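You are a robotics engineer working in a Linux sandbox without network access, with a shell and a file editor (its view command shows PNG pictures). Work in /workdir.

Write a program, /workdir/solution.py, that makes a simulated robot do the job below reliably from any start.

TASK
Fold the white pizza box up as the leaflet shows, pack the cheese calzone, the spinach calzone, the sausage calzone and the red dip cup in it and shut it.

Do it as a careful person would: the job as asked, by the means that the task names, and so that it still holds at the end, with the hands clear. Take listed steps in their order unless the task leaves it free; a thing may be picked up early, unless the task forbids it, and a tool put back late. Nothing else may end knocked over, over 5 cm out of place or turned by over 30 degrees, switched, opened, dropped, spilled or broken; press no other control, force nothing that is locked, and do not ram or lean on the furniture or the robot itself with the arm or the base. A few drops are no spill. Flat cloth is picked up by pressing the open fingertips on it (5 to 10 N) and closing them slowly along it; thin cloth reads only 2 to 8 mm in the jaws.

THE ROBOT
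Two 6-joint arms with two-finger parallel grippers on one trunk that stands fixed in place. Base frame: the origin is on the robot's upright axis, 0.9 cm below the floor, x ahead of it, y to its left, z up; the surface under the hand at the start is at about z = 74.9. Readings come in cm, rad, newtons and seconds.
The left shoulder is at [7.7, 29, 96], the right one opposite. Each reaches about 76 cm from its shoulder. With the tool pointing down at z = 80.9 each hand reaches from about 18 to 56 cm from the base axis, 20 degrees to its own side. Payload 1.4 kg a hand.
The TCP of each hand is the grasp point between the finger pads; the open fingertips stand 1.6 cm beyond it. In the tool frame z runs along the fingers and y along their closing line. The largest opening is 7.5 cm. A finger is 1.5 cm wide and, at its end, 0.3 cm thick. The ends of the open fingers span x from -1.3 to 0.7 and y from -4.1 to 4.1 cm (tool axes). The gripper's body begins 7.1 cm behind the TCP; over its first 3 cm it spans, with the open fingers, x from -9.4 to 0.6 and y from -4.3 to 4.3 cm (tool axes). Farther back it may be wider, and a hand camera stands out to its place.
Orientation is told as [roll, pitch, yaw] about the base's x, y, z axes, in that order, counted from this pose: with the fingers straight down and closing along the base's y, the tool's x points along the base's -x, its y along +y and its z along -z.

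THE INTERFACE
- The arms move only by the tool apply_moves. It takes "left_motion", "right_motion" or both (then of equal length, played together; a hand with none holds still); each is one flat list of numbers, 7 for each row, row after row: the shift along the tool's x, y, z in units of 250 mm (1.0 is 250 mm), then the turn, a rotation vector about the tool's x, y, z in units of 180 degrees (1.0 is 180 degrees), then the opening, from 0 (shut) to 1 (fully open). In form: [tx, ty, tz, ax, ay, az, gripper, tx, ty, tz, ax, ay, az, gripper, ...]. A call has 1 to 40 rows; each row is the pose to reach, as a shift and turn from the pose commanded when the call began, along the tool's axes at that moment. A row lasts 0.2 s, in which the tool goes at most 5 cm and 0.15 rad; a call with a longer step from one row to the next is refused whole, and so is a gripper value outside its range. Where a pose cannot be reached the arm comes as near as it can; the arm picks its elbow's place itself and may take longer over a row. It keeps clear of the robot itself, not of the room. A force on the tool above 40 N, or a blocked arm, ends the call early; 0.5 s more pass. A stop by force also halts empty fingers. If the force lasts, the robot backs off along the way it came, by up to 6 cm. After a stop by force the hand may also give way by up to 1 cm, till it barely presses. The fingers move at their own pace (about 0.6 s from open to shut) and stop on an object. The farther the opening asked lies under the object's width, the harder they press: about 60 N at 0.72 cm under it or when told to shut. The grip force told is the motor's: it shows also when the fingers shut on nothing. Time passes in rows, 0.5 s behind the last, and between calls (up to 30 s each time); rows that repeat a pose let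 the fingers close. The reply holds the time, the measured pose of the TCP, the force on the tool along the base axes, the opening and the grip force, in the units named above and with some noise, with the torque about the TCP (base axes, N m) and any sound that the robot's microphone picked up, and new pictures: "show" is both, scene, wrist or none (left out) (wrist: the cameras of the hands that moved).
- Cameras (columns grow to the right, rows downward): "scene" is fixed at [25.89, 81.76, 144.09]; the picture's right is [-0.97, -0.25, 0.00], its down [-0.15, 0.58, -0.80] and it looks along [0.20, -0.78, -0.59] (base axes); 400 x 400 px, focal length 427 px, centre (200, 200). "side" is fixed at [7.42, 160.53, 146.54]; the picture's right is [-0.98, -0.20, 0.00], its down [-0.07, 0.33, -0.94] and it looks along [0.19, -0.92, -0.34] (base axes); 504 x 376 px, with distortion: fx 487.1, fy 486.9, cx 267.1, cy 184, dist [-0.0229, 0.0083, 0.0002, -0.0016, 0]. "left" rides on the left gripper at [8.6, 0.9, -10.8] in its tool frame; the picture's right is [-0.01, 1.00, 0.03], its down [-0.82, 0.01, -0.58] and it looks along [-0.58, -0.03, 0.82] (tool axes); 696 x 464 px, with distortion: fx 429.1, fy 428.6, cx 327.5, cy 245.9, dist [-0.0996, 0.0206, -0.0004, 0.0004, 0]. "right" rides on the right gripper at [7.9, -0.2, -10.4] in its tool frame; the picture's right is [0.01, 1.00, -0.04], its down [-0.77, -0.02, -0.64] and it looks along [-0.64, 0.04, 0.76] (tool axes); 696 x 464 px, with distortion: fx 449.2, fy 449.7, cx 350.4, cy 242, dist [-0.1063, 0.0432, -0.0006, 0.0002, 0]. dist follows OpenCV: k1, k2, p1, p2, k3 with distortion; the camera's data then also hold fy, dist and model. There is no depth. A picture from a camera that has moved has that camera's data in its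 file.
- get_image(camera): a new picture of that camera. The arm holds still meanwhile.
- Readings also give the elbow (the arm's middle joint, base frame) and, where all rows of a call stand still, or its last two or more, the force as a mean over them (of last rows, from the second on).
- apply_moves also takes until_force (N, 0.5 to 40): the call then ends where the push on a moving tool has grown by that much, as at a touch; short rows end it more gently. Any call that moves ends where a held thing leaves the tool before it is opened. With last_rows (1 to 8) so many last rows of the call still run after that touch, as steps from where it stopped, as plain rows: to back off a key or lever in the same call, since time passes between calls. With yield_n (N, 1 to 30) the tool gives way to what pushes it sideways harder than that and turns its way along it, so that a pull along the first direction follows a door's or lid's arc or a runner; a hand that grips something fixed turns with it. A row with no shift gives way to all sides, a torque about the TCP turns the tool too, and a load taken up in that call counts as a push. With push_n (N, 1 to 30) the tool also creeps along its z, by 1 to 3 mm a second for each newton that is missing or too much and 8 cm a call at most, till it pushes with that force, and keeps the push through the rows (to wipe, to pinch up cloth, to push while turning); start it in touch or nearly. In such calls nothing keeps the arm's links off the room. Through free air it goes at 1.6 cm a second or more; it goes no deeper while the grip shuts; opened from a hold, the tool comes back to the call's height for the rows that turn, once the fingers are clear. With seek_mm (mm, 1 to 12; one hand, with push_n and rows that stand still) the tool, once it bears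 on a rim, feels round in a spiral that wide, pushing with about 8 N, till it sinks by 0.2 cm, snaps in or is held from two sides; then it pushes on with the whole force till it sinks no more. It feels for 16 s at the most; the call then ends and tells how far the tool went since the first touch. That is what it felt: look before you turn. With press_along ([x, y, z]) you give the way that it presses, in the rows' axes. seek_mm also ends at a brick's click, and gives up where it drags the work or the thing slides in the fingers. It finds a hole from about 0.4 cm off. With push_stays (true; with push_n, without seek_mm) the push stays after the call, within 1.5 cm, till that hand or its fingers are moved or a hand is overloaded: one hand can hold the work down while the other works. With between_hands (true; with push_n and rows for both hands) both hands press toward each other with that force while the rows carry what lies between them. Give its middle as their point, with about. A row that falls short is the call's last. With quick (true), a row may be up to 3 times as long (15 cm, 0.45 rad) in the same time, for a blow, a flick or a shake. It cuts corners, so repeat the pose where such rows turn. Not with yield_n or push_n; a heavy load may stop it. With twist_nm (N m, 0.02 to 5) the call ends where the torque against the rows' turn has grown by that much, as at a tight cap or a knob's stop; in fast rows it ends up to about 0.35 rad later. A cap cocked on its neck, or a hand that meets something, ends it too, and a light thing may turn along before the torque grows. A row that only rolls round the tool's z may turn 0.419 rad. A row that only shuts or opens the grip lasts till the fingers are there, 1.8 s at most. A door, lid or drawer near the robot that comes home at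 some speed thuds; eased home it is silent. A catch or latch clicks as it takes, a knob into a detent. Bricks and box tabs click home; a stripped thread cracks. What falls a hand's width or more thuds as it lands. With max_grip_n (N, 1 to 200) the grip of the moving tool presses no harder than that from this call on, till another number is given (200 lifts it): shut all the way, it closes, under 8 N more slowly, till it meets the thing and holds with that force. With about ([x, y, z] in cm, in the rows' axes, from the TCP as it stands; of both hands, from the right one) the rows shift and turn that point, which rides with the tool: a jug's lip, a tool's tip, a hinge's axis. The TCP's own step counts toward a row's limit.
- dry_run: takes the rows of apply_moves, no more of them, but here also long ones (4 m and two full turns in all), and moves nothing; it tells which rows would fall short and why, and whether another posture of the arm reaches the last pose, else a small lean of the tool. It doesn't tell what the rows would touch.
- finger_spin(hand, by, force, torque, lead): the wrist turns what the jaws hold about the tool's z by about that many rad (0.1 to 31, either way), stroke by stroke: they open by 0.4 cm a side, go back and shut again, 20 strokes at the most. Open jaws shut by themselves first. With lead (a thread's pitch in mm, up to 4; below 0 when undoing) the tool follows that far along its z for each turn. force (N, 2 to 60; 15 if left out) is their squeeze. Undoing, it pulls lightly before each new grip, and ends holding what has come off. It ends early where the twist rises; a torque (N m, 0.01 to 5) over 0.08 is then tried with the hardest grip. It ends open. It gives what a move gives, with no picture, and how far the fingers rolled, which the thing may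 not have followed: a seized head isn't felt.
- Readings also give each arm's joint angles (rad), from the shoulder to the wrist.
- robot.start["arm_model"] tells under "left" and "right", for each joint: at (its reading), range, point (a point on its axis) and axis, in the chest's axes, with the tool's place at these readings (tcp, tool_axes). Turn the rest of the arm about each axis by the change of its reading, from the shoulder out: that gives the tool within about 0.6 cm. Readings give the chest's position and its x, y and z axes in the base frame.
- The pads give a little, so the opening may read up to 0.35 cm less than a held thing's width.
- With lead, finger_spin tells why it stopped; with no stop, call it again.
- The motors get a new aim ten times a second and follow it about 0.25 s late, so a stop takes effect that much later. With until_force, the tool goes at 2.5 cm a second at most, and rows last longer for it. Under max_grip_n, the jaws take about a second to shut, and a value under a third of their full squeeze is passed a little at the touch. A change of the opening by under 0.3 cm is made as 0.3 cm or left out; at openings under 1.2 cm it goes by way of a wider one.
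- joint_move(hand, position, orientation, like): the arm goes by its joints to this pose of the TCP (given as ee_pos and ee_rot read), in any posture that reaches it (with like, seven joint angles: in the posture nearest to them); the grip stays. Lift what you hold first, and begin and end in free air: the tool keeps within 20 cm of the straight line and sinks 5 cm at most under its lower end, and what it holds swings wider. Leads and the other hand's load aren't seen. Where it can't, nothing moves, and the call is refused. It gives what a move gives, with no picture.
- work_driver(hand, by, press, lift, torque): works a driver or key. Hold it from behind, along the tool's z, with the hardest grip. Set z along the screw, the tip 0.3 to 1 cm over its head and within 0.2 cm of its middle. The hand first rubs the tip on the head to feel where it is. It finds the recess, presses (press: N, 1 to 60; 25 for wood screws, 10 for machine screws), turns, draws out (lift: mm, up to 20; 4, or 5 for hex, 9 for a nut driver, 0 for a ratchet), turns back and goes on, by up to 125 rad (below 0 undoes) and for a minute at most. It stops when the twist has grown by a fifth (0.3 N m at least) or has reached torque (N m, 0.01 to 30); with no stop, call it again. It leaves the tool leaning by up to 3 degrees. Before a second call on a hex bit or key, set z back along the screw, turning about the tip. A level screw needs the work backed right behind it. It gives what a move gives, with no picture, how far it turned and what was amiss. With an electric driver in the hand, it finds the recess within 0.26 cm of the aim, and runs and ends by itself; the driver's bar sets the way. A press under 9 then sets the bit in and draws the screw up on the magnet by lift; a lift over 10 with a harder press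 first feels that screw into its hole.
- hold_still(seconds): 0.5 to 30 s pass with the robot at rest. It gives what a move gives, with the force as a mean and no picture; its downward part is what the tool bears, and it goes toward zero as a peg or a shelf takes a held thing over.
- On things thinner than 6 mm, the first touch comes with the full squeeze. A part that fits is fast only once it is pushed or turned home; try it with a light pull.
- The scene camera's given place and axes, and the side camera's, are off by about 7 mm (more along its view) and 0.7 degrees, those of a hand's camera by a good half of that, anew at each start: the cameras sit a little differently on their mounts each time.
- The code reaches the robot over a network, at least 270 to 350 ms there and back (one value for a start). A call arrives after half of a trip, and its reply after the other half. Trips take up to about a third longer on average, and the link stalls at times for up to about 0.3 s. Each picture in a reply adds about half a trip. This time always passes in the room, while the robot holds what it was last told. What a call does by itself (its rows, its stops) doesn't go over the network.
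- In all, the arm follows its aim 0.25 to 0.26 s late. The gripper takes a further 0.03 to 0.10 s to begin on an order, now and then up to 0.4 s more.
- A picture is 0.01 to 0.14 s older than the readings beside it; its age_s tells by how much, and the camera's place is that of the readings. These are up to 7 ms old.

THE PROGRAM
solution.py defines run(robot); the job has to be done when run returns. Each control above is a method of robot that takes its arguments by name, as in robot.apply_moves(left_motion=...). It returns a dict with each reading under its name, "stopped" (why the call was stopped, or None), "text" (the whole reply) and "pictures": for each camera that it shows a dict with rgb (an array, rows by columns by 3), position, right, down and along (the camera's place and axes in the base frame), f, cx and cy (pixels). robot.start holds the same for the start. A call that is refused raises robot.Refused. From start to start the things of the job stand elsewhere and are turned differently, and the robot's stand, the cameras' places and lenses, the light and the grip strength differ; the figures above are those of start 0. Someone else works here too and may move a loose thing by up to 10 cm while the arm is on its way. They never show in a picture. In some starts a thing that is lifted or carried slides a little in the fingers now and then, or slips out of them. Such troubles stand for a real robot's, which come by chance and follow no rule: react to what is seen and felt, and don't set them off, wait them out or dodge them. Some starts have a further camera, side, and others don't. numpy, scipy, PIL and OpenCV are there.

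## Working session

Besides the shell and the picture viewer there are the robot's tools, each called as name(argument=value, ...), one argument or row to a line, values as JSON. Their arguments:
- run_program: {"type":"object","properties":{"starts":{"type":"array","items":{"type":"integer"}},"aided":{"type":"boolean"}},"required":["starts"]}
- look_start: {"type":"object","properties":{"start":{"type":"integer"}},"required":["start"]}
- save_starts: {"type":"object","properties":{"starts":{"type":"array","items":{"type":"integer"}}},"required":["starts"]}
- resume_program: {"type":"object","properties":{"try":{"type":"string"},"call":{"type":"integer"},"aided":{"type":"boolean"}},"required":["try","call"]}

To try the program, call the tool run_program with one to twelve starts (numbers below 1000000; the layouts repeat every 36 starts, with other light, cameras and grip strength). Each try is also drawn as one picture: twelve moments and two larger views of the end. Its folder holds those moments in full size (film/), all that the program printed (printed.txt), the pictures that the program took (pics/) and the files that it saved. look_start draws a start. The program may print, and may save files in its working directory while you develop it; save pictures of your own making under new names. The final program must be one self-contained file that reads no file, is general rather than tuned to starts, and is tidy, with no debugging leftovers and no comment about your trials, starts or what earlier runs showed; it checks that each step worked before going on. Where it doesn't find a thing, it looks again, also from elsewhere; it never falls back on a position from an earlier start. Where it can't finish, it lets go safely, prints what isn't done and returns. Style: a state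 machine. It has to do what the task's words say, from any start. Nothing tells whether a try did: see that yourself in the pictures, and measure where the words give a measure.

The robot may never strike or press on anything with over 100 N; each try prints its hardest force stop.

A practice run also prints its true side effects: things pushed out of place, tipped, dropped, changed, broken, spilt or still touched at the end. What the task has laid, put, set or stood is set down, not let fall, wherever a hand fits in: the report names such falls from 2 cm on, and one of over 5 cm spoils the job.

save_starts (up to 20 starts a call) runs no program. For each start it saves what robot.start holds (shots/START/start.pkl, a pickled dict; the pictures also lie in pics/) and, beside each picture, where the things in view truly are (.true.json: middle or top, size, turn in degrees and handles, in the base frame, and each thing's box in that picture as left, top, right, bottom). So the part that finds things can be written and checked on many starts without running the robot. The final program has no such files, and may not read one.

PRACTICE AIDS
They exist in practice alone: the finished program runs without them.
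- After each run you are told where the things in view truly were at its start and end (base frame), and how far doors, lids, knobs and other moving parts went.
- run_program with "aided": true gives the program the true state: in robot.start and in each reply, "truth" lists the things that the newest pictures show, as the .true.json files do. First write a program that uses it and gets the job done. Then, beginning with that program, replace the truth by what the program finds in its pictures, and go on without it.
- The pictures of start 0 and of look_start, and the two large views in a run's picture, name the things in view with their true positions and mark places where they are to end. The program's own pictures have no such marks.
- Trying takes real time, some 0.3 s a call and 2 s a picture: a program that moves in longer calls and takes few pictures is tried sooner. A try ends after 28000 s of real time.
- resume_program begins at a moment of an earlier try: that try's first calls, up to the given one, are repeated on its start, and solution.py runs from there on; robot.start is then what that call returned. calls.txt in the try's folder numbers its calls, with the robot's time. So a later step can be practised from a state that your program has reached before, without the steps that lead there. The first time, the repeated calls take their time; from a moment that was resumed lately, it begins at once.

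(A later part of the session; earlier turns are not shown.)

```bash
cd /workdir && cat dev/head.py dev/job.py dev/lid.py
```

```text
"""Folds a pizza box from its flat blank, packs three calzones and a dip cup into it and shuts it.

Lengths are in cm and forces in N; creases and leans are in degrees, all other angles in rad. Poses are 4 x 4 matrices.
The box frame lies in the middle of the box's base, with y toward the lid. The state machine is at the end of the file.
"""
import collections
import contextlib
import copy
import enum
import functools
import itertools
import re

import cv2
import numpy as np
from scipy.optimize import least_squares
from scipy.spatial.distance import cdist
from scipy.spatial.transform import Rotation as Rot
def overview(cell, point, distance):
    """Pictures of a point by both hands in turn."""
    return [shot for arm in cell.arms.values() for shot in view(cell, arm, point, distance)]


def look_round(cell, aside=0.0):
    """Pictures of all of the table that the hands can reach."""
    shots = []
    for arm in cell.arms.values():
        for x, y, distance in ((32, 12, 45), (66, 4, 55), (58, 42, 48), (36, 52, 45)):
            shots += view(cell, arm, np.array([x + aside / 2, (y + aside) * SIDE[arm.name], cell.table]), distance, 7.5)
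        cell.park(arm)
    return shots + [cell.snap("scene")]


def calibrate(cell, arm, shots):
    """Learns the errors of an arm, its camera and its fingers from views of the blank with the hand turned all ways."""
    shots = [s for s in shots if s.camera == arm.name]
    cell.park(arm.other)
    for k, (height, turns) in enumerate(((15, (0, 180)), (11, (90, 270)), (12, (45, 135, 225, 315)),
                                         (5, (0, 180)), (5, (90, 270)))):
        choice = Ways(itertools.product((0, 15), turns, (-8, 12, 20) if k < 3 else (0, 5)),
                      lambda tilt, turn, y: 0.01 * tilt + 0.01 * abs(y - 3),
                      lambda tilt, turn, y: [placed(rot(Y * -tilt * DEG) @ rz(turn * DEG) @ DOWN, np.array([0, y, height]))],
                      7.5).best(cell, arm)
        if choice:
            arm.go(cell.B @ choice.poses[0], 7.5, show="wrist")
            shots += cell.fresh
            cell.confirm_box()
        offset = tool_offset(shots) if k >= 2 else None
        if offset is not None:
            arm.offset = offset
            return


def release(cell, arm):
    """Sets down or lets go what the hand holds and lifts it clear; each move is made as far as it will go."""
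    with contextlib.suppress(Fault):
        if len(arm.burden) and arm.width > 3:
            arm.nudge(-Z * (lowest(moved(arm.pose(), arm.burden)) - cell.table - CARD), 0.8, loose=True)
        arm.bear((0, 0, 0), rows=2)
    arm.burden = arm.burden[:0]
    with contextlib.suppress(Fault):
        arm.jaws(min(7.5, arm.width + 1.5 * (arm.width > 0.08)), max_grip_n=200, loose=True)
    away = unit((arm.pose() - arm.other.pose())[:3, 3] * (1, 1, 0))
    for aside in (0 * away, 3 * away, 3 * X, 3 * Y * SIDE[arm.name]):
        height = lowest(arm.spheres()) - cell.table
        if height < 8:
            with contextlib.suppress(Fault):
                arm.rise(10 - height, aside)


def release_both(cell):
    """Frees the hands, the upper one first, as the lower one may be holding the blank in place."""
    arms = sorted(cell.arms.values(), key=lambda arm: -arm.pose()[2, 3])
    for arm in arms:
        release(cell, arm)
    for arm in arms:
        with contextlib.suppress(cell.robot.Refused):
            arm.resync()


def easiest(steps):
    """The step that is done best where the box lies, and its plan."""
    return max(((step, step.plan(step.cell.B)) for step in steps), key=lambda pair: pair[1].score, default=(None, NO_PLAN))


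class State(enum.Enum):
    SURVEY = "find the box"
    SIDES = "fold the sides up"
    EARS = "fold the ears in"
    FRONT = "roll the front wall over the ears"
    FLAPS = "fold the lid's wings and flap"
    PACK = "pack the food"
    SHUT = "shut the lid"
    CHECK = "check the shut box"
    FIND_FOOD = "look for the food"
    RECOVER = "let go and look again"
    GIVE_UP = "give up"
    DONE = "done"


class Job:
    """The state machine. A visit to a state does one piece of what the measured box still lacks."""

    STAGES = list(State)[:8]
    VISITS = {State.SURVEY: 4, State.SIDES: 28, State.EARS: 28, State.FRONT: 10, State.FLAPS: 32, State.PACK: 28,
              State.SHUT: 16, State.CHECK: 5, State.FIND_FOOD: 12, State.RECOVER: 40, State.GIVE_UP: 1}
    # How far each panel is bent so that it springs back to about upright, and the least angle that will do.
    # The flap is left leaning outward: it holds the lid shut by pressing on the front wall.
    BENDS = {"side": (148, 76), "front ear": (148, 70), "back ear": (165, 84), "wing": (160, 84), "flap": (122, 63)}

    def __init__(self, robot):
        self.cell = Cell(robot)
        self.first = self.cell.fresh
        self.state = self.stage = State.SURVEY
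        self.visits = collections.Counter()
        self.step, self.moves, self.trouble = None, [], "it did not work in several tries"

    def run(self):
        while self.state is not State.DONE:
            self.state = self.visit(self.state)

    def visit(self, state):
        self.visits[state] += 1
        if state in self.STAGES:
            self.stage, self.step = state, None
        if self.visits[state] > self.VISITS[state]:
            return State.GIVE_UP
        try:
            return getattr(self, state.name.lower())()
        except (Fault, self.cell.robot.Refused) as fault:
            self.trouble = str(fault)
            return State.RECOVER

    def survey(self):
        cell = self.cell
        shots = look_round(cell, 4 * (self.visits[State.SURVEY] - 1))
        middle = sorted(shots[:-1], key=lambda s: abs(s.on_level(s.size / 2, cell.table)[0, 1]))[:4]
        cell.find_box(shots[-1:] + middle + self.first, 26, 180)
        blank = [(T, low - 0.8, high + 0.8) for T, low, high in box_blocks(cell.B, cell.ang).values()]
        shots, self.first = self.first + shots, []
        for arm in (None, *cell.arms.values()):
            if arm:
                calibrate(cell, arm, shots)
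            for shot in shots:
                cell.box.place(shot)
            *cell.edges, foot = find_edges([Map(shot, cell.table, blank) for shot in shots], cell.B[:2, 3])
            cell.leaflet = (above(foot, cell.table), (0, -22, 0), (20, 22, 27))
        cell.watch(shots)
        return State.SIDES

    def find_food(self):
        self.cell.watch(look_round(self.cell, (0, 7, -7)[self.visits[State.FIND_FOOD] % 3]))
        return self.stage

    def lacking(self, *kinds):
        """The next step for each panel of these kinds that does not stand yet."""
        cell, steps = self.cell, []
        for name in PANELS:
            kind = name.rstrip("+-")
            if kind not in kinds:
                continue
            bend = Ear if "ear" in kind else Sweep
            (top, least), tries = self.BENDS[kind], min(len(cell.tried[bend.__name__, name]), 3)
            if cell.ang[name] < 8 and bend is Sweep:
                steps.append(Pinch(cell, name))
            elif cell.ang[name] < least - 3 * max(tries - 1, 0):
                steps.append(bend(cell, name, min(top + 4 * tries, 172)))
        return steps

    def advance(self, steps):
        """Does the easiest of the steps, or the next thing that brings the box to a place where it can be done."""
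        cell = self.cell
        if cell.food_missing():
            return State.FIND_FOOD
        step, plan = easiest(steps)
        station, blockers = best_station(cell, step, plan, 0.2 + 0.15 * len(self.moves))
        strays = list(filter(cell.on_lid if self.stage is State.SHUT else cell.on_blank, cell.food))
        if strays + blockers:
            return self.clear((strays + blockers)[0], station)
        if station is not cell.B:
            step, plan = easiest([Move(cell, wall, station) for wall in handles(cell)])
            if not plan.work:
                step, plan = easiest([Drag(cell, station)])
            if not plan.work:
                raise Fault("the box cannot be moved")
        self.step, self.moves = step, self.moves + [step.name] if isinstance(step, (Move, Drag)) else []
        step.perform(plan)
        return self.stage

    def clear(self, food, station):
        """Takes a piece of food out of the way; if there is no place for it, the work goes round it."""
        cell = self.cell
        carries = [Carry(cell, food, targets) for targets in (aside_targets(cell, food, station), relay_targets(cell, 0.8))]
        food.toll += 0.05
        if carries[0].ease < 0.2 and Rake(cell, food).choice or any(carry.choice for carry in carries):
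            return self.carry(carries)
        food.toll += 1
        return self.stage

    def carry(self, carries):
        self.step = max(carries, key=lambda carry: carry.score)
        if self.step.ease < 0.2:
            rake = Rake(self.cell, self.step.food)
            if rake.choice and not (self.step.choice and len(rake.tried) > 5):
                self.step = rake
        if not self.step.choice:
            raise Fault(f"a {self.step.food.kind} is out of reach")
        self.step.perform()
        return self.stage

    def sides(self):
        steps = self.lacking("side")
        return self.advance(steps) if steps else State.EARS

    def overbent(self, *kinds):
        """The steps that set the panels of these kinds back that lean too far inward."""
        cell = self.cell
        return [Move(cell, name, cell.B) for kind in kinds for name in PANELS
                if name.startswith(kind) and cell.ang[name] > Move.ANGLES[kind][1] and name not in self.moves]

    def ears(self):
        # The inner wall's edge is lifted first: afterwards the ears would be in the hand's way.
        if apply(unfold(self.cell.ang)["inner"], (0, -21.9, 0))[2] < 0.75:
            return self.advance([Pinch(self.cell, "inner")])
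        steps = self.lacking("front ear", "back ear")
        # The ears of a side that leans inward would jam on the base.
        return self.advance(self.overbent("side") or steps) if steps else State.FRONT

    def front(self):
        cell = self.cell
        if cell.box.latched:
            return State.FLAPS if cell.clicks >= 2 or len(cell.tried["Latch", "front"]) > 1 else self.advance([Latch(cell)])
        return self.advance([Roll(cell)])

    def flaps(self):
        steps = self.lacking("wing") or self.lacking("flap") or self.overbent("wing", "flap")
        return self.advance(steps) if steps else State.PACK

    def pack(self):
        cell = self.cell
        if cell.food_missing():
            return State.FIND_FOOD
        loose = [food for food in cell.food if not packed(cell, food)]
        if not loose:
            return State.SHUT
        carries = [Carry(cell, food, slot_targets(cell, food)) for food in loose]
        if max(carry.score for carry in carries) < 0.3:
            carries += [Carry(cell, food, relay_targets(cell, 0.3)) for food in loose]
        return self.carry(carries)

    def shut(self):
        cell = self.cell
        if lid_shut(cell):
            return State.CHECK
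        lifted = lid_slope(cell) > 4 or len(cell.tried["LiftLid", "lid"]) > 2 * len(cell.tried["ShutLid", "lid"]) + (lid_slope(cell) < 1)
        return self.advance([ShutLid(cell) if lifted else LiftLid(cell)])

    def check(self):
        cell = self.cell
        cell.box.loosen(1, 2)
        cell.inspect(overview(cell, apply(cell.B, (0, -5, 5)), 36), ["lid"])
        cell.park(*cell.arms.values())
        return State.DONE if lid_shut(cell) else State.SHUT

    def recover(self):
        cell = self.cell
        release_both(cell)
        if self.stage is not State.SURVEY:
            shots = overview(cell, apply(cell.B, (0, 5, 0)), 44)
            cell.park(*cell.arms.values())
            scene = cell.snap("scene")
            cell.find_box([scene] + shots, 15, 45)
            cell.inspect(shots, self.step.changes if self.step else [])
            cell.watch([scene] + shots)
        return self.stage

    def give_up(self):
        try:
            release_both(self.cell)
            self.cell.park(*self.cell.arms.values())
        except (Fault, self.cell.robot.Refused) as fault:
            print(f"The hands could not be drawn clear: {fault}")
        left = ", ".join(stage.value for stage in self.STAGES[self.STAGES.index(self.stage):])
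        print(f"Not done: {left}. Last trouble: {self.trouble}.")
        return State.DONE


def run(robot):
    Job(robot).run()
def lid_slope(cell):
    """The direction in which the lid's far edge lies from the back crease."""
    return cell.ang["back"] + 0.79 * cell.ang["lid"]


def lid_shut(cell):
    return cell.ang["back"] + cell.ang["lid"] > 178.5


class LidStep(Step):
    """Work on the lid, while the other hand holds the base down between the food."""

    STATION = (40, 7, 178)

    def __init__(self, cell):
        super().__init__(cell, "lid")
        self.C = crease("back")
        food = moved(inv(cell.B), np.vstack([f.spheres(cell.table) for f in cell.food]))
        spots = np.array([[(x, y, CARD / 2, 0)] for x in np.arange(-6, 6.1, 0.5) for y in np.arange(-3, 1.1, 0.5)])
        self.spot = apply(inv(crease("front")), spots[gap_between(spots, food).argmax(), 0, :3])
        self.helps = Ways(itertools.product(range(-30, 31, 10), (1, -1)), lambda fore, flip: 0.005 * abs(fore),
                          self.helping, 0, family("back"), 0.2)

    def helping(self, fore, flip):
        return [crease("front") @ leaning(fore, flip, -18, self.spot + z * Z)[0] for z in (0, 7)]

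    def hold(self, choice):
        self.approach(choice.arm, choice.poses[-1], 0)
        T = self.cell.B @ choice.poses[-2]
        choice.arm.line(above(T, 3.5))
        choice.arm.settle(0.3)
        press(choice.arm, T, 14)


class LiftLid(LidStep):
    """Lifts the lid and the back wall by a wing, so that they stay high enough for a finger to get under them."""

    def __init__(self, cell):
        super().__init__(cell)
        self.ways = Ways(itertools.product((1, -1), (29, 26), (1, -1), (-20, 0), (0, 10, 20, 35)),
                         lambda wing, y, flip, first, last: 0.02 * (29 - y) + 0.004 * (first + 20) + 0.01 * (35 - last),
                         lambda *key: [above(self.pose(key, 0), 5)] + [self.pose(key, t) for t in (0, 0.5, 1)], 3.5, PANELS)

    def pose(self, key, share):
        name = "wing+" if key[0] > 0 else "wing-"
        place = apply(unfold({"back": share * (50 + key[4] / 2), name: 92})[name], (12.1 * key[0], key[1], 0))
        lean = np.interp(share, (0, 1), key[3:])
        return aim(place, (0, np.tan(lean * DEG), -1), (0, key[2], 0), np.array([0, 0, 0.8]))

    def work(self, arm, key, plan):
        cell = self.cell
        self.approach(arm, plan.work.poses[0], 3.5)
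        arm.line(cell.B @ self.pose(key, 0), step=1)
        arm.settle(0.3)
        arm.jaws(0, 6, max_grip_n=8)
        if arm.width < 0.08:
            raise Fault("the wing is not between the fingers")
        for a, b in ((0, 1), (1, 0.5)):
            arm.line([cell.B @ self.pose(key, t) for t in np.linspace(a, b, 10)[1:]], step=2.5, loose=True)
        arm.jaws(3.5, max_grip_n=200)
        arm.rise(0, -6 * arm.pose()[:3, 2])
        cell.ang["back"] = 16


class ShutLid(LidStep):
    """Swings the lid over with shut fingers, tucks its flap in with the other hand and presses it home.

    The hand's path is told by the lid's slope, the sum of the two creases' angles.
    """

    def __init__(self, cell):
        slope = lid_slope(cell)
        self.start = start = min(slope / 0.93, 135) - 15 * (slope > 45)
        super().__init__(cell)

        def poses(*key):
            return ([above(self.pose(key, start, 3), z) for z in (7, 0)]
                    + [self.pose(key, a) for a in (60, 100, 140, 183) if a > start])

        self.ways = Ways(itertools.product(range(-30, 31, 10), (1, -1), (-4, 0, 4), (13, 11.5, 10)),
                         lambda fore, flip, u, reach: 0.004 * abs(fore) + 0.02 * abs(u) + 0.03 * (13 - reach),
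                         poses, 0, PANELS)

    def helping(self, fore, flip):
        return ([self.tucking((fore, flip), *place) for place in ((1.5, 5.8), (-4, 7.5), (-0.5, 4))]
                + super().helping(fore, flip) * int(self.start < 100))

    def tucking(self, key, depth, height):
        return crease("front") @ leaning(*key, -40, (-depth, 0, height))[0]

    def pose(self, key, angle, out=0.0):
        lean, back = np.interp(angle, (100, 180), (40, 15)), min(0.8 * angle, 90)
        # The fingers rub down the upright lid as they push it, which keeps the box from tipping.
        reach = np.interp(angle, (70, 100, 150), (15.8, key[3] + 3, key[3]))
        P = bent(back) @ shift(5.3, 0, 0) @ bent(angle - back)
        p = apply(P, (reach, 0, -0.3))
        if angle < 95 - lean:
            edge, along = apply(P, (20.3, 0, -0.3)), bent(95 - lean)[:3, 0]
            p = edge - along * min(20.3 - reach, edge[2] / along[2] - np.clip(edge[2] - 1.5, 0, 1))
        return self.C @ leaning(key[0], key[1], -lean, p + (out, key[2], 0))[0]

    def follow(self, arm, key, start, end, step=2.5, force=0.0):
        angles = np.linspace(start, end, int(abs(end - start) / 5) + 2)[1:]
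        arm.accept()
        arm.line([self.cell.B @ self.pose(key, a) for a in angles], step, push=-force * Z)

    def hold(self, choice):
        if self.start < 100:
            super().hold(choice)

    def work(self, arm, key, plan):
        cell, helper = self.cell, arm.other
        self.approach(arm, plan.work.poses[0], 0)
        self.get_under(arm, key)
        if self.start < 100:
            self.follow(arm, key, self.start, 105)
            helper.rise(0, -9 * helper.pose()[:3, 2])
            cell.ang.update(back=80, lid=25)
        helper.go(cell.B @ plan.help.poses[1], 0)
        helper.line([cell.B @ self.tucking(plan.help.key, depth, 4) for depth in (-2, -0.5)], step=1)
        self.follow(arm, key, max(self.start, 105), 150, 1.5)
        if arm.force @ (self.H @ bent(150))[:3, 2] < -8.5:
            return self.give_way(arm, key)
        helper.line([cell.B @ self.tucking(plan.help.key, *place) for place in ((-3, 4.5), (-4, 6.7))])
        helper.settle(0.3)
        self.follow(arm, key, 150, 163, 1.2)
        arm.settle(0.3, 2)
        cell.ang.update(back=90, lid=74)
        self.tuck(arm, key, plan.help.key)
        for angle in (177, 180, 183):
            self.follow(arm, key, angle - 3, angle, 0.4, 4)
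        # The creases set while the lid is held down.
        arm.bear(-15 * Z, rows=30)
        self.follow(arm, key, 180, 135)
        cell.box.loosen(1, 2)

    def give_way(self, arm, key):
        """Lets the lid spring open again, as a wing has landed on a wall."""
        self.follow(arm, key, 135, 50)
        arm.line([self.cell.B @ above(self.pose(key, 50, 3), z) for z in (0, 7)])
        self.cell.ang.update(back=38, lid=18)

    def get_under(self, arm, key):
        """Brings the fingertips under the lid's far edge, along the table if that is low."""
        cell, out = self.cell, self.H[:3, 0]
        T = cell.B @ self.pose(key, self.start, 3)
        tip = apply(T, corner(T[:3, :3]))
        on_table = tip[2] < cell.table + 0.6 and cell.inland(tip) > 1
        arm.line(above(T, 2 * on_table))
        arm.settle(0.3)
        if on_table:
            touch_down(arm, above(T, cell.table - tip[2]), TIP)
            arm.nudge(0.3 * Z)
        arm.line(shift(*-3 * out) @ arm.target(), 0.5)

    def tuck(self, arm, key, grip):
        """The other hand pushes the flap in over the front wall and goes down with it."""
        helper, B = arm.other, self.cell.B
        for height, start, end in ((6.7, 163, 167), (6.2, 167, 171), (5.8, 171, 174)):
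            helper.line(B @ self.tucking(grip, 1.3, height), step=0.5, push=4 * B[:3, 1])
            self.follow(arm, key, start, end, 0.4, 4 * (end > 170))
        helper.line([B @ self.tucking(grip, depth, 6.6) for depth in (0, -4)])
```

```bash
cd /workdir && cat dev/cell.py dev/arm.py
```

```text
class Cell:
    """The robot and what it knows of the things before it."""

    def __init__(self, robot):
        self.robot = robot
        self.arms = {name: Arm(self, name) for name in SIDE}
        self.box = Belief({"scene": Errors(), **{name: arm.err for name, arm in self.arms.items()}})
        self.food, self.edges, self.clicks = [], [], 0
        self.tried = collections.defaultdict(list)
        # Until the leaflet has been seen, the hands keep out of all the room where it may stand.
        self.leaflet = (np.eye(4), (50, -50, 0), (100, 50, 101))
        self.take(robot.start)
        self.mounts = {shot.camera: shot.mount for shot in self.fresh}

    @property
    def B(self):
        return self.box.B

    @property
    def ang(self):
        return self.box.angles

    @property
    def table(self):
        return self.B[2, 3] - CARD / 2

    def call(self, control, **arguments):
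        return self.take(getattr(self.robot, control)(**arguments))

    def take(self, reply):
        for arm in self.arms.values():
            arm.update(reply)
        self.clicks += str(reply.get("heard")).count("click")
        self.fresh = [self.shot(p, c) for c, p in (reply.get("pictures") or {}).items() if c in self.box.errors]
        return reply

    def shot(self, picture, camera):
        shot = Shot(picture, camera, self.arms[camera].read if camera in SIDE else None)
        self.box.place(shot)
        for name, arm in self.arms.items():
            shot.hide(np.vstack([arm.spheres(), moved(arm.pose(), arm.burden)]), 0.4 if name == camera else 1.0)
        shot.hide_block(*TRUNK[0])
        return shot

    def snap(self, camera):
        self.call("get_image", camera=camera)
        return self.fresh[0]

    def study(self, shots=None):
        """Learns from the pictures that agree with the box as it is known; tells whether none disagreed."""
        return min(self.box.study(shot)[1] for shot in shots or self.fresh) >= 0

    def weigh(self, shots, T=None, guess=None):
        """The evidence of these pictures, and the sum of their verdicts, for the box lying about at T or for a guess."""
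        trial = copy.deepcopy(self.box)
        trial.assume(guess or {})
        if T is not None:
            trial.B = T
            trial.loosen(2, 3)
        return np.sum([trial.study(copy.copy(shot)) for shot in shots], 0)

    def find_box(self, shots, span, turn):
        """Searches one picture after the other for the box, till most of them agree on a place."""
        lids = [{}] + [SHUT, {"back": 10, "lid": 0}] * int(self.ang["back"] > 12)
        trials = [(*self.weigh(shots, self.B, lid), self.B, lid, shots) for lid in lids]
        for k, shot in enumerate(shots):
            if k and max(trials, key=lambda t: t[0])[1] > 0.6 * len(shots):
                break
            self.box.place(shot)
            order = shots[k:] + shots[:k]
            trials += [(*self.weigh(order, T, lid), T, lid, order)
                       for lid in lids for T in search_box(shot, self.B, {**self.ang, **lid}, span, turn)]
        evidence, _, T, lid, order = max(trials, key=lambda t: t[0])
        if evidence < 50:
            raise Fault("the box is not in sight")
        self.box.assume(lid)
        self.shift_box(T)
        self.study(order)

    def shift_box(self, T):
        """Takes note that the box, with what lies in it, has come to about this pose."""
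        for food in filter(self.in_box, self.food):
            food.put(T @ inv(self.B) @ food.pose(0))
        self.box.B = T
        self.box.loosen(2, 3.5)

    def in_box(self, food):
        return np.abs(food.within(self.B)).max() < 10

    def on_lid(self, food):
        return (np.abs(food.within(self.B) - (0, 24)) < (10, 14)).all()

    def on_blank(self, food):
        return self.in_box(food) or self.on_lid(food)

    def confirm_box(self):
        """Makes sure by the fresh pictures that the box still lies where the work was planned."""
        before, shots = self.B, self.fresh
        if not self.study():
            shots = [self.snap("scene")] + [s for s in shots if s.camera in SIDE]
            others = [T for T in search_box(shots[0], before, self.ang, 12.5, 30) if apart(T, before)[0] > 2]
            if any(self.weigh(shots, T)[0] > self.weigh(shots, before)[0] for T in others):
                raise Fault("the box has moved")
            self.box.loosen(1.5, 3)
            self.study(shots)
        if apart(before, self.B)[0] > 3.5:
            raise Fault("the box has moved")

    def inspect(self, shots, names):
        """Measures these creases anew, and any other whose panel does not show where it should."""
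        box, before = self.box, dict(self.ang)
        box.assume()
        for name in NAMES[1:]:
            if name in names or sum(fit["support"][name] for fit in map(box.fit, shots) if fit) < -4:
                options = guesses("front" if box.latched and name in LATCHED else name)
                # A latched front has no angles to adjust, so it cannot gain from stray edges as the others do.
                box.assume(max([{}] + options, key=lambda guess: self.weigh(shots, guess=guess)[0] + 3 * (not guess)
                               + 70 * (guess is LATCHED)))
        if max((box.study(shot)[1] for shot in shots), default=0) < 1:
            box.assume(before)
            raise Fault("the box does not look as it should")

    def map(self, shot):
        raised = [b for b in box_blocks(self.B, self.ang).values() if b[0][2, 2] < 0.95]
        self.box.place(shot)
        return Map(shot, self.table, raised + [self.leaflet])

    def watch(self, shots=None):
        """Keeps track of the food by these pictures."""
        for view in map(self.map, shots or self.fresh):
            self.food = [f for f in self.food if not view.lacks(f)]
            for new in view.food():
                old = min((f for f in self.food if f.kind == new.kind), key=new.off, default=None)
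                if not old or old.off(new) > 2.5 + max(old.doubt, new.doubt):
                    self.food += [new] * bool(self.inland(np.r_[new.place, 0]) > -4)
                    continue
                old.score += new.score
                if new.doubt < old.doubt or old.off(new) > 1 + 2.5 * new.doubt:
                    old.place, old.yaw, old.doubt = new.place, new.yaw, new.doubt
        self.food.sort(key=lambda f: -f.score)
        self.food = [f for kind, n in WANTED.items() for f in [g for g in self.food if g.kind == kind][:n]]

    def food_missing(self):
        return len(self.food) < sum(WANTED.values())

    def inland(self, P):
        """How far points lie inside the table's edges."""
        return np.min([apply(inv(T), P)[..., 0] for T in self.edges], 0)

    def fixed(self):
        return TRUNK + [self.leaflet]

    def things(self):
        food = [(f.pose(self.table), (-4, -2.5, 0), (4, 2.5, 2.5)) for f in self.food]
        return food + list(box_blocks(self.B, self.ang).values())

    def without(self, food):
        """The cell as it would be without this piece of food."""
        cell = copy.copy(self)
        cell.food = [f for f in self.food if f is not food]
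        return cell

    def gauge(self, arm, width):
        """A function that tells how far the arm, at given joint angles, stays from everything."""
        blocks = Blocks(self.fixed() + self.things())
        other = arm.other.spheres()[SPARSE]

        def gap(q):
            S = arm_spheres(arm.chain, q, width)
            own = np.linalg.norm(S[..., -17:-16, :3] - S[..., -15:-3, :3], axis=-1) - S[..., -15:-3, 3] - 2
            laden = np.concatenate([S, moved(arm.chain.fk(q), arm.burden)], -2)
            return np.min([blocks.gap(laden), lowest(laden) - self.table,
                           gap_between(S[..., SPARSE, :], other) - 2, own.min(-1)], 0)

        return gap

    def park(self, *arms):
        for arm in arms:
            s = SIDE[arm.name]
            T = pose_of([27, 44 * s, 97], [0, -0.15, 0.5 * s])
            if apart(arm.pose(), T)[0] > 3:
                arm.go(T, 7.5)
class Fault(Exception):
    """A step did not go as planned."""


class Arm:
    """Moves one arm. Poses are true ones; the motors' friction and the reading's error are allowed for."""

    DEAD = np.array([0.0055, 0.0055, 0.0035, 0.018, 0.017, 0.013])
    SAG = np.array([0, 0.004, 0.0025, 0.001, 0, 0])
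    STIFF = np.array([80.0, 80, 80, 15, 10, 10])
    # How far (cm) the fingertips stay behind their reading for each newton that they push with.
    GIVE = 0.045

    def __init__(self, cell, name):
        self.cell, self.name = cell, name
        self.chain = Chain(name, cell.robot.start["arm_model"][name])
        self.err = Errors(self.chain)
        self.offset = np.eye(4)
        self.trim = np.zeros((2, 6))
        self.burden = np.zeros((0, 4))
        self.update(cell.robot.start)
        self.grip = self.width / 7.5
        self.restart()

    def restart(self):
        self.cmd, self.goal, self.cancelled = self.read.copy(), self.q.copy(), None
        self.way, self.load = np.zeros(6), np.zeros(6)

    def resync(self):
        """In free air, commands the present pose outright, as it is not sure where a failed move left the command."""
        T = self.read
        self.cell.call("joint_move", hand=self.name, position=T[:3, 3].tolist(), orientation=rpy_of(T).tolist(),
                       like=self.chain.reading(self.q).tolist())
        self.restart()
        self.cmd = T

    def cancel(self):
        """A stop cancels the commands of both arms; the aim of a push is kept in mind."""
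        self.cancelled, self.cmd = self.cmd if self.load.any() else None, self.read.copy()

    def resumed(self, count):
        """A motion of so many rows that takes a cancelled push up again."""
        if self.cancelled is None:
            return {}
        return self.motion([between(self.cmd, self.cancelled, min((k + 1) / 4, 1)) for k in range(count)], [self.grip] * count)

    def accept(self):
        """Takes the place where the arm has got to as its goal."""
        self.goal = self.q.copy()

    def update(self, reply):
        if self.name + "_ee_pos" in reply:
            self.read = pose_of(reply[self.name + "_ee_pos"], reply[self.name + "_ee_rot"])
            self.q = self.chain.ik(self.read)[0]
            self.width = reply[self.name + "_grip_width"]
            self.squeeze = reply[self.name + "_gripper_force"]
            self.force = np.array(reply[self.name + "_contact_force"])

    @property
    def other(self):
        return self.cell.arms["left" if self.name == "right" else "right"]

    def pose(self):
        return self.err.true(self.read) @ self.offset

    def target(self):
        return self.err.true(self.chain.fk(self.goal)) @ self.offset

    def reading(self, T):
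        """What is read when the tool truly stands at T."""
        return self.err.read(T @ inv(self.offset))

    def solve(self, readings):
        """Joint angles for poses as they are read."""
        Q, room = self.chain.ik(readings)
        if room.min() < min(self.chain.ik(self.read)[1], 0) - 0.06:
            raise Fault(f"{self.name} arm: the pose is out of its range")
        return np.clip(Q, self.chain.low + 0.02, self.chain.high - 0.02)

    def spheres(self):
        return arm_spheres(self.chain, self.chain.ik(self.pose())[0], self.width)

    def aims(self, Q, push=(0, 0, 0), spot=TIP):
        """Poses to command for these joint angles, so that the tool's spot pushes with that force."""
        out, before = [], self.load
        for k, q in enumerate(Q):
            way = np.clip(self.way + (q - self.goal) / 0.003, -1, 1)
            full = np.r_[push, cross(self.chain.fk(q)[:3, :3] @ spot, push)]
            load = before + (full - before) * min(1, (k + 1) / min(len(Q), 3))
            # The motors take up their friction over several rows, or the force read jumps.
            n = int(np.abs(way - self.way)[:3].max() / (0.6 if np.linalg.norm(push) > 10 else 1.1)) + 1
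            for t in np.arange(1, n + 1) / n:
                p, w, f = (a + t * (b - a) for a, b in ((self.goal, q), (self.way, way), (self.load, load)))
                J = self.chain.jacobian(p)
                friction = w * (self.DEAD + 0.00055 * np.abs(J[2])) + ((1 - w) * self.trim[0] + (1 + w) * self.trim[1]) / 2
                out.append(self.chain.fk(p + friction - self.SAG + J.T @ f / 100 / self.STIFF))
            self.goal, self.way, self.load = q, way, load
        return out

    def join(self, aims):
        """Fills in aims where a step would be too long for one row."""
        out = []
        for A, B in zip([self.cmd] + aims, aims):
            d, a = apart(A, B)
            n = int(max(d / 4.8, a / 0.145)) + 1
            out += [between(A, B, (i + 1) / n) for i in range(n)]
        return out

    def motion(self, aims, grips):
        """The rows through these aims, which from now on count as commanded."""
        rows = [(*D[:3, 3] / 25, *rotvec(D[:3, :3]) / np.pi, grip) for D, grip in zip(inv(self.cmd) @ aims, grips)]
        self.cmd, self.grip, self.cancelled = aims[-1], rows[-1][-1], None
        return {self.name + "_motion": np.ravel(rows).tolist()}

    def send(self, aims, width=None, hold=1, loose=False, **options):
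        """Plays the aims. The opening goes to width (cm), or through a list of widths.

        A loose move goes on where the fingers lose what is between them.
        """
        hold = hold if self.other.cancelled is None else max(hold, 4 - len(aims))
        aims = self.join(aims + [aims[-1] if aims else self.cmd] * hold)
        grips = np.atleast_1d(self.grip if width is None else np.divide(width, 7.5))
        grips = np.interp(np.arange(len(aims)), np.linspace(0, max(len(aims) - hold - 1, 1), len(grips)), grips)
        show = options.pop("show", "none")
        for k in range(0, len(aims), 40):
            passed = [self.cmd] + aims[k:k + 40]
            reply = self.cell.call("apply_moves", **self.motion(passed[1:], grips[k:]), **self.other.resumed(len(passed) - 1),
                                   show=show if k + 40 >= len(aims) else "none", **options)
            if reply["stopped"]:
                self.cancel()
                self.other.cancel()
                if "held thing left" in reply["stopped"] and (loose or self.other.name + " hand" in reply["stopped"]):
                    done = min(k + int(re.search(r"row (\d+)", reply["stopped"])[1]), len(aims) - 1)
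                    return self.send(aims[done:], grips[done:] * 7.5, 0, loose, show=show)
                self.restart()
                raise Fault(f"{self.name} arm: {reply['stopped']}")
            short = re.search(r"out of reach.*row (\d+): (.*?); short by ([\d.]+)", reply["text"])
            if short:
                A, B = passed[int(short[1]) - 1:][:2]
                self.cmd = between(B, A, min(1, float(short[3]) / (apart(A, B)[0] + 1e-6)))
                self.accept()
                raise Fault(f"{self.name} arm: {short[2]}")
        return reply

    def line(self, poses, step=1.5, turn=0.1, push=(0, 0, 0), spot=TIP, **options):
        """Straight lines through the poses."""
        path, A = [], self.chain.fk(self.goal)
        for T in np.reshape(poses, (-1, 4, 4)):
            B = self.reading(T)
            d, a = apart(A, B)
            n = int(max(d / step, a / turn) - 1e-6) + 1
            path += [between(A, B, (i + 1) / n) for i in range(n)]
            A = B
        return self.send(self.aims(self.solve(np.array(path)), push, spot), **options)

    def through(self, poses, push, spots, widths=None, **options):
        """Goes on from where it has got to through close poses, each with its own spot and opening."""
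        self.accept()
        aims, openings = [], [self.grip * 7.5]
        for k, (T, spot) in enumerate(zip(poses, spots)):
            more = self.aims([self.solve(self.reading(T))], push, spot)
            aims += more
            openings += openings[-1:] * (len(more) - 1) + [widths[k] if widths else openings[-1]]
        return self.send(aims, openings[1:], loose=True, **options)

    def nudge(self, way, step=1.5, **options):
        """A straight move from where the hand has got to."""
        self.accept()
        return self.line(shift(*way) @ self.pose(), step, **options)

    def bear(self, push, spot=TIP, rows=3, **options):
        """Pushes, where the hand has got to, with this force."""
        self.accept()
        return self.send(self.aims([self.goal] * rows, push, spot), loose=True, **options)

    def rise(self, height, aside=(0, 0, 0), **options):
        """Ends any push and lifts the hand, toward the shoulder as far as its reach demands."""
        self.accept()
        T = self.pose()
        home = unit((self.chain.base - T[:3, 3]) * (1, 1, 0))
        ends = [shift(*(height * Z + aside + back * home)) @ T for back in (0, 1, 2, -1, 4, -3)]
        end = max(ends, key=lambda E: min(self.chain.ik(self.reading(E))[1], 0))
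        return self.line([T] * (1 + self.load.any()) + [end], loose=True, **options)

    def jaws(self, width, rows=3, **options):
        return self.send([], width, rows, **options)

    def slack(self):
        """The aim that takes the strain off the joints, so that the hand does not creep on."""
        self.goal, self.way, self.load = self.q.copy(), np.zeros(6), np.zeros(6)
        return self.chain.fk(self.goal - self.SAG)

    def adapt(self, rate):
        """Learns each joint's friction, in the way that it last went, from how far it stayed short."""
        short = np.clip(self.goal - self.q, -0.02, 0.02) * (np.abs(self.way) > 0.9)
        self.trim[(self.way > 0).astype(int), range(6)] += rate * short

    def settle(self, within=0.15, tries=3):
        """In free air, takes out what the arm has stayed short of its goal."""
        for _ in range(tries):
            d, a = apart(self.read, self.chain.fk(self.goal))
            if d < within and a < 0.025:
                break
            self.adapt(0.7)
            short = self.goal - self.q
            self.way = np.where(np.abs(short) > 0.003, np.sign(short), self.way)
            self.send(self.aims([self.goal]))

    def go(self, T, width=None, **options):
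        """Goes to a pose through free air."""
        end = self.solve(self.reading(T))
        gap = self.cell.gauge(self, max(self.width, width or 0))
        self.trim *= 0.5
        Q = [q for a, b in self.route(self.goal, end, gap) for q in self.steps(a, b, 3.4, 0.115)]
        return self.send(self.aims(self.lowered(Q, gap) if len(self.burden) else Q), width, **options)

    def lowered(self, Q, gap):
        """The path, brought as far down as there is room, so that what the hand carries has no long way to fall."""
        T, down = self.chain.fk(np.array(Q)), np.eye(4) - shift(*Z)
        height, drop = lowest(moved(T, self.burden)) - self.cell.table, np.zeros(len(Q))
        for _ in range(30):
            trial = np.clip(height - 3, 0, drop + 0.5)
            q, room = self.chain.ik(T + trial[:, None, None] * down)
            drop = np.where((room > 0.03) & (gap(q) > 2.9), trial, drop)
        run = np.cumsum(np.r_[0, np.linalg.norm(np.diff(T[:, :2, 3], axis=0), axis=1) + 0.3])
        eased = (height - drop - 0.5 * np.abs(run - run[:, None])).max(1)
        return self.chain.ik(T + np.maximum(height - eased, 0)[:, None, None] * down)[0]

    def steps(self, a, b, step, turn):
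        T = self.chain.fk(np.linspace(a, b, 5))
        d, w = np.max([apart(A, B) for A, B in zip(T, T[1:])], 0) * 4
        return np.linspace(a, b, int(max(d / step, w / turn)) + 2)[1:]

    def route(self, start, end, gap):
        """Legs in joint space that keep clear of everything; the ends may lie closer than the rest."""
        ends = [(self.chain.fk(q), min(gap(q) - 0.3, 2.5)) for q in (start, end)]

        def clear(a, b):
            Q = self.steps(a, b, 1.5, 0.08)
            P = self.chain.fk(Q)[:, :3, 3]
            need = np.min([g + 0.2 * np.linalg.norm(P - T[:3, 3], axis=1) for T, g in ends], 0)
            return (gap(Q) > np.minimum(need, 2.5)).all()

        def raised(q, T):
            ways = [T @ shift(0, 0, -back) for back in (0, 4)]
            Q, room = self.chain.ik(np.array([shift(0, 0, up) @ A for up in (5, 10) for A in ways]))
            return [p for p in Q[room > 0.05] if clear(q, p)]

        if clear(start, end):
            return [(start, end)]
        trees = [[[q]] + [[q, p] for p in raised(q, T)] for q, (T, _) in zip((start, end), ends)]
        for a in trees[0]:
            for b in trees[1]:
                if clear(a[-1], b[-1]):
                    return list(zip(a + b[::-1], (a + b[::-1])[1:]))
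        rng = np.random.default_rng(0)
        for k in range(1500):
            target = np.clip(start + (end - start) * rng.random() + rng.normal(0, 0.6, 6),
                             self.chain.low + 0.1, self.chain.high - 0.1)
            joined = []
            for tree in trees[::1 if k % 2 else -1]:
                near = min(tree, key=lambda p: np.linalg.norm(p[-1] - target))
                if not joined:
                    target = near[-1] + (target - near[-1]) * min(1, 0.7 / np.linalg.norm(target - near[-1]))
                if self.chain.ik(self.chain.fk(target))[1] < 0.05 or not clear(near[-1], target):
                    break
                tree.append(near + [target])
                joined.append(tree)
            if len(joined) == 2:
                nodes, legs = trees[0][-1] + trees[1][-1][-2::-1], []
                while len(nodes) > 1:
                    far = next(j for j in range(len(nodes) - 1, 0, -1) if j == 1 or clear(nodes[0], nodes[j]))
                    legs.append((nodes[0], nodes[far]))
                    nodes = nodes[far:]
                return legs
        raise Fault(f"{self.name} arm: no free way")
```

```bash
cd /workdir && cat dev/plan.py
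```

```text
Choice = collections.namedtuple("Choice", "score arm key poses spheres blockers")
Plan = collections.namedtuple("Plan", "score work help")
NO_PLAN = Plan(-9.0, None, None)
# Where the weight of the blank acts, in the box frame.
WEIGHT = np.array([0.0, 8.5, 0.0])


def stances(tilts, step):
    """Orientations of the hand, by (tilt, direction of the tilt, turn about the fingers)."""
    return {(t, a, s): rot(rz(a * DEG) @ Y * t * DEG) @ rz(s * DEG) @ DOWN
            for t in tilts for a in range(0, 360, step if t else 360) for s in range(0, 360, step)}


STANCES = stances((0, 15, 30, 42), 45)


def middle(name):
    """Where the middle of a panel's free edge lies along its crease."""
    outline = PANELS[name][3]
    y = apply(inv(crease(name)), np.c_[outline, np.zeros(len(outline))])[:, 1]
    return (y.min() + y.max()) / 2 + (1.5 * np.sign(y.sum()) if "wing" in name else 0)


def upright(fore, flip):
    """Tool orientation in a crease's frame: closing across the crease, leaning along it."""
    return aim((0, 0, 0), (0, np.tan(fore * DEG), -1), (0, flip, 0))[:3, :3]


def corner(R, y=0.0):
    """The lower corner of a fingertip, in the tool frame."""
    return np.array([0.6 if R[2, 0] < 0 else -0.6, y, 1.55])


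def placed(R, place, y=0.0):
    return frame(R, place - R @ corner(R, y))


def leaning(fore, flip, roll, place, finger=0.0):
    """Pose, in a crease's frame, with the fingertip that stands so far outward at a place; and that fingertip."""
    U = upright(fore, flip)
    R, y = bent(roll)[:3, :3] @ U, np.sign(U[0, 1]) * finger
    return placed(R, np.asarray(place, float), y), corner(R, y)


class Ways:
    """The ways in which a hand can do something: for each key a cost and the poses passed, at these openings."""

    def __init__(self, keys, cost, poses, widths, touching=(), margin=1.0):
        self.keys = list(keys)
        self.cost = np.array([cost(*key) for key in self.keys], float)
        self.poses = np.array([poses(*key) for key in self.keys])
        self.widths, self.touching, self.margin = np.array(widths, float), touching, margin
        self.marks = []

    def resting(self, point, cost):
        """Adds a cost that depends on how far inside the table's edges a point of each way lies."""
        self.marks.append((np.array([point(*key) for key in self.keys]), cost))
        return self

    def rank(self, cell, arm, B, tried=()):
        """The choices that this arm has with the box at B, the best first. What was tried before counts less."""
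        cost = self.cost + sum(more(cell.inland(apply(B, points))) for points, more in self.marks)
        for name, key in tried:
            cost = cost + 0.25 * (name == arm.name) * np.mean(np.array(self.keys) == np.array(key), 1) ** 2
        P = B @ self.poses
        Q = arm.chain.ik(P)[0]
        room = arm.chain.ik(arm.err.roughly_read(P, Q))[1].min(1)
        smooth = np.abs(np.diff(Q, axis=1)).max((1, 2), initial=0) < 2
        ease = np.minimum(room / 0.35, 1)
        fit = np.nonzero(smooth & (room > 0.06) & (ease - cost > -0.4))[0]
        if not len(fit):
            return []
        S = arm_spheres(arm.chain, Q[fit], self.widths)
        bulk, sparse, S = S[:, :, BULK], S[:, :, SPARSE], S.reshape(len(fit), -1, 4)
        blocks = Blocks(cell.fixed() + [b for n, b in box_blocks(B, cell.ang).items()
                                        if n not in self.touching and b[0][2, 2] < 0.999])
        free = np.minimum((blocks.gap(bulk) - self.margin) / 2, (lowest(bulk) - cell.table - 0.6) / 1.2).min(1)
        low = S[..., 2] - S[..., 3] < cell.table + 4
        hit = np.zeros((len(fit), len(cell.food)), bool)
        for k, food in enumerate(cell.food):
            hit[np.nonzero(low)[0][gap_between(S[low][:, None], food.spheres(cell.table)) < self.margin], k] = True
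        score = np.minimum(ease[fit], free) - cost[fit] - 2 * hit @ [food.toll for food in cell.food]
        return [Choice(score[k], arm, self.keys[fit[k]], self.poses[fit[k]], sparse[k],
                       list(itertools.compress(cell.food, hit[k]))) for k in np.argsort(-score) if free[k] > 0]

    def best(self, cell, *arms):
        choices = [choice for arm in arms for choice in self.rank(cell, arm, cell.B)[:1]]
        return max(choices, key=lambda choice: choice.score, default=None)


@functools.cache
def holds(*ys):
    """The ways to hold the blank down with shut fingers."""
    return Ways([(x, y, *stance) for x in (-6, 0, 6) for y in ys for stance in STANCES],
                lambda x, y, tilt, *_: 0.004 * tilt,
                lambda x, y, *stance: [placed(STANCES[stance], np.array([x, y, z])) for z in (CARD / 2, 6)],
                0).resting(lambda x, y, *_: (x, y, 0), lambda inland: 9 * (inland < 2))


def view(cell, arm, point, distance, width=0.0, slant=np.zeros(3)):
    """A picture of a point from about this far above, slanting either way along a direction as far as the arm can."""
    mount = cell.mounts[arm.name]
    sight = unit(mount[:3, :3] @ (0, -0.22 if width else -0.28, 1))

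    def cost(*stance):
        return 0.6 * min(np.linalg.norm(STANCES[stance] @ sight + unit(Z + s * slant)) for s in (1, -1))

    def poses(*stance):
        R = STANCES[stance]
        return [inv(cell.B) @ frame(R, point - R @ (mount[:3, 3] + distance * sight))]

    choice = Ways(STANCES, cost, poses, width, margin=2).best(cell, arm)
    if not choice:
        return []
    cell.park(arm.other)
    arm.go(cell.B @ choice.poses[0], width, show="wrist")
    return cell.fresh


def press(arm, T, force):
    """Lowers the fingertips to the pose T and presses them down."""
    arm.line([above(T, 1), T, above(T, -0.4)], step=1.2)
    arm.bear(-force * Z)


class Step:
    """A piece of work on the box, by one hand (ways) and perhaps with the help of the other (helps)."""

    ways = helps = swept = None
    STATION = (40.5, 15, 177)

    def __init__(self, cell, name):
        self.cell, self.name, self.C, self.changes = cell, name, crease(name, cell.ang), [name]
        self.tried = cell.tried[type(self).__name__, name]

    @property
    def H(self):
        """The frame of the crease, in the base frame."""
        return self.cell.B @ self.C

    def mismatch(self, key, places):
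        """The cost of the helping hand being at these places while the other works in this way."""
        return 0.0

    def plan(self, B, least=-1.0):
        """The best plan with the box at B, if its score is over the least."""
        best = NO_PLAN
        for arm in self.cell.arms.values():
            works = [w for w in self.ways.rank(self.cell, arm, B, self.tried)[:60] if w.score > max(least, best.score)]
            if works and not self.helps:
                best = Plan(works[0].score, works[0], None)
            helps = [h for h in self.helps.rank(self.cell, arm.other, B) if not h.blockers] if works and self.helps else []
            if not helps:
                continue
            scores = np.array([h.score for h in helps])
            places, spheres = np.array([h.poses[0, :3, 3] for h in helps]), np.array([h.spheres[0] for h in helps])
            if self.swept:
                scores -= 9 * (self.swept.gap(moved(inv(B), spheres)) < 1.5)
            for work in works:
                both = np.minimum(scores, work.score) - self.mismatch(work.key, places)
                fit = np.nonzero(both > max(least, best.score + 0.02))[0]
                if len(fit):
                    gap = gap_between(spheres[fit], work.spheres.reshape(-1, 4))
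                    both = np.where(gap > 4, np.minimum(both[fit], (gap - 4) / 4), -9)
                    k = (both + 0.001 * np.minimum(gap, 20)).argmax()
                    best = max(best, Plan(both[k], work, helps[fit[k]]), key=lambda plan: plan.score)
        return best

    def perform(self, plan):
        cell, arm = self.cell, plan.work.arm
        self.tried.append((arm.name, plan.work.key))
        cell.park(arm if plan.help else arm.other)
        if plan.help:
            self.hold(plan.help)
        self.work(arm, plan.work.key, plan)
        if plan.help:
            arm.other.rise(7)
        cell.box.loosen(0.6, 1.5)
        self.review(arm)

    def review(self, arm):
        """Finds out from two pictures how far the work has got."""
        cell = self.cell
        T, low, high = box_blocks(cell.B, cell.ang)[self.name]
        point = apply(T, (low + high) / 2)
        point += 3 * unit(cell.B[:3, 3] - point)
        shots = [shot for slant in (0, 1) for shot in view(cell, arm, point, 36, slant=slant * self.H[:3, 0])
                 or view(cell, arm.other, point, 36, slant=slant * self.H[:3, 0])]
        cell.inspect(shots, self.changes)
        cell.watch(shots)

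    def hold(self, choice):
        """The helping hand presses the blank down."""
        self.approach(choice.arm, choice.poses[1], 0)
        press(choice.arm, self.cell.B @ choice.poses[0], 20)
        self.cell.box.loosen(0.3, 0.5)

    def approach(self, arm, pose, width):
        """Goes to a pose over the box and checks there that it has not moved."""
        arm.go(self.cell.B @ pose, width, show="wrist")
        self.cell.confirm_box()


def handles(cell):
    return [n for n in ("side+", "side-") if cell.ang[n] > 55]


class Move(Step):
    """Grips a raised panel and slides the box by it toward a place. A panel that is bent too far is set back by that."""

    # The angle at which each panel is gripped, and the largest at which it may stay.
    ANGLES = {"side": (87, 91.5), "wing": (93, 101), "flap": (72, 77)}

    def __init__(self, cell, name, target):
        super().__init__(cell, name)
        self.way = way = inv(cell.B) @ target
        C = self.C @ bent(self.ANGLES[name.rstrip("+-")][0] - 90) @ shift(0, middle(name), 0)

        def poses(tilt, flip, u, share):
            grip = C @ leaning(tilt * flip, flip, 0, (0, u, 2.5))[0]
            return [above(between(np.eye(4), way, t * share), z) @ grip for t, z in ((0, 6), (0, 0), (0.5, 0), (1, 0), (1, 6))]

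        self.ways = Ways(itertools.product(range(-40, 21, 10), (1, -1), (0, -3, 3), (1, 0.5)),
                         lambda tilt, flip, u, share: 0.005 * abs(tilt) + 0.02 * abs(u) + 1.2 * (1 - share),
                         poses, 4.5, PANELS)

    def work(self, arm, key, plan):
        cell, (hover, grip) = self.cell, plan.work.poses[:2]
        self.approach(arm, hover, 5)
        arm.line(cell.B @ grip, step=1)
        arm.settle(0.4)
        arm.jaws(0, 6, max_grip_n=35)
        if arm.width < 0.08:
            raise Fault(f"the {self.name} is not between the fingers")
        start, end = cell.B, between(cell.B, cell.B @ self.way, key[3])
        if apart(start, end)[0] > 0.1 or apart(start, end)[1] > 0.01:
            arm.line([above(between(start, end, t), 0.7) @ grip for t in np.linspace(0, 1, 6)] + [end @ grip], 1, 0.04)
        cell.shift_box(end)
        arm.jaws(4, max_grip_n=200)
        arm.rise(7)
        self.tried.clear()


class Drag(Step):
    """Slides the blank toward a place, without turning it, by the fingertips pressed on it."""

    def __init__(self, cell, target):
        super().__init__(cell, "back")
        self.changes = []
        way = apply(inv(cell.B) @ target, WEIGHT) - WEIGHT
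        self.along = unit(way + 1e-6)
        self.way = way + 0.8 * self.along

        def cost(x, y, tilt, turn):
            arm = (x, y, 0) - WEIGHT
            return 0.06 * abs(cross(arm, self.along)[2]) - 0.01 * min(arm @ self.along, 0) + 0.004 * abs(tilt)

        def poses(x, y, tilt, turn):
            return [placed(rz(turn * DEG) @ rot(Y * tilt * DEG) @ DOWN, (x, y, z) + t * self.way)
                    for t, z in ((0, 6), (0, CARD / 2), (1, CARD / 2), (1, 6))]

        self.ways = Ways(itertools.product((0, -5, 5), (-2, 3, 8, 13, 19), range(-30, 31, 15), range(0, 360, 45)),
                         cost, poses, 7.5)
        for t in (0, 1):
            self.ways.resting(lambda x, y, *_: (x, y, 0) + t * self.way, lambda inland: 9 * (inland < 5))

    def work(self, arm, key, plan):
        cell = self.cell
        self.approach(arm, plan.work.poses[0], 7.5)
        press(arm, cell.B @ plan.work.poses[1], 14)
        start, R = arm.pose(), cell.B[:3, :3]
        arm.nudge(R @ self.way, 0.8, push=R @ self.along * 6 - 14 * Z, loose=True)
        cell.shift_box(shift(*(arm.pose() - start)[:3, 3] * (1, 1, 0) - R @ self.along * 0.8) @ cell.B)
        arm.rise(8)


def outline_spheres(angles):
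    """Small spheres along the edges of all panels, in the box frame."""
    rims = {n: np.r_[rim_points(PANELS[n][3], 2.5)[0], PANELS[n][3]] for n in PANELS}
    P = np.vstack([apply(T, np.c_[rims[n], np.zeros(len(rims[n]))]) for n, T in unfold(angles).items()])
    return np.c_[P, np.full(len(P), 0.1)]


def stations(cell, ideal, effort):
    """Poses at which the box could be worked on, as (cost, pose, food in the way), the cheapest first."""
    s = -np.sign(cell.B[0, 0])
    x, y, yaw = ideal[0], s * ideal[1], 90 + s * (ideal[2] - 90)

    def price(B):
        return 0.012 * np.hypot(B[0, 3] - x, B[1, 3] - y) + 0.006 * abs(wrap(yaw_of(B) - yaw * DEG)) / DEG

    yield price(cell.B), cell.B, []
    outline = outline_spheres(cell.ang)
    fixed, loose = Blocks(cell.fixed()), [f for f in cell.food if not cell.in_box(f)]
    turns = {k: yaw + 8 * k for k in range(-5, 6)} if handles(cell) else {0: yaw_of(cell.B) / DEG}
    grid = [level(x + 2.5 * i, y + 3 * j, turns[k], cell.B[2, 3])
            for i, j, k in itertools.product(range(-4, 7), range(-5, 6), turns)
            if max(abs(i), abs(j), abs(k)) < 2 or (i + j + k) % 2 == 0]
    for B in sorted(grid, key=price):
        if cell.inland(apply(B, [WEIGHT, (0, 0, 0)])).min() < 6:
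            continue
        swept = moved(np.array([between(cell.B, B, t) for t in np.linspace(0, 1, 9)]), outline)
        gaps = [fixed.gap(swept) - 1] + [gap_between(swept, f.spheres(cell.table)) for f in loose]
        close = [(gap[1:] < min(1.5, gap[0] - 0.2)).any() for gap in gaps]
        if not close[0]:
            yield price(B) + effort, B, list(itertools.compress(loose, close[1:]))


def best_station(cell, step, plan, effort):
    """Where to do a step that has this plan where the box is, if moving costs that effort; and what food is in the way."""
    best, budget = (-np.inf, None, None), 60
    for cost, B, blockers in stations(cell, step.STATION, effort):
        if 0.6 - cost < best[0] or budget == 0:
            break
        cost += sum(food.toll for food in blockers)
        if 0.6 - cost > best[0]:
            there = plan if B is cell.B else step.plan(B, max(best[0] + cost, -1))
            budget -= best[0] > -np.inf
            if there.work and min(there.score, 0.6) - cost > best[0]:
                best = (min(there.score, 0.6) - cost, B, blockers + there.work.blockers)
    if best[1] is None:
        raise Fault(f"the {step.name} is out of reach")
    return best[1:]
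```

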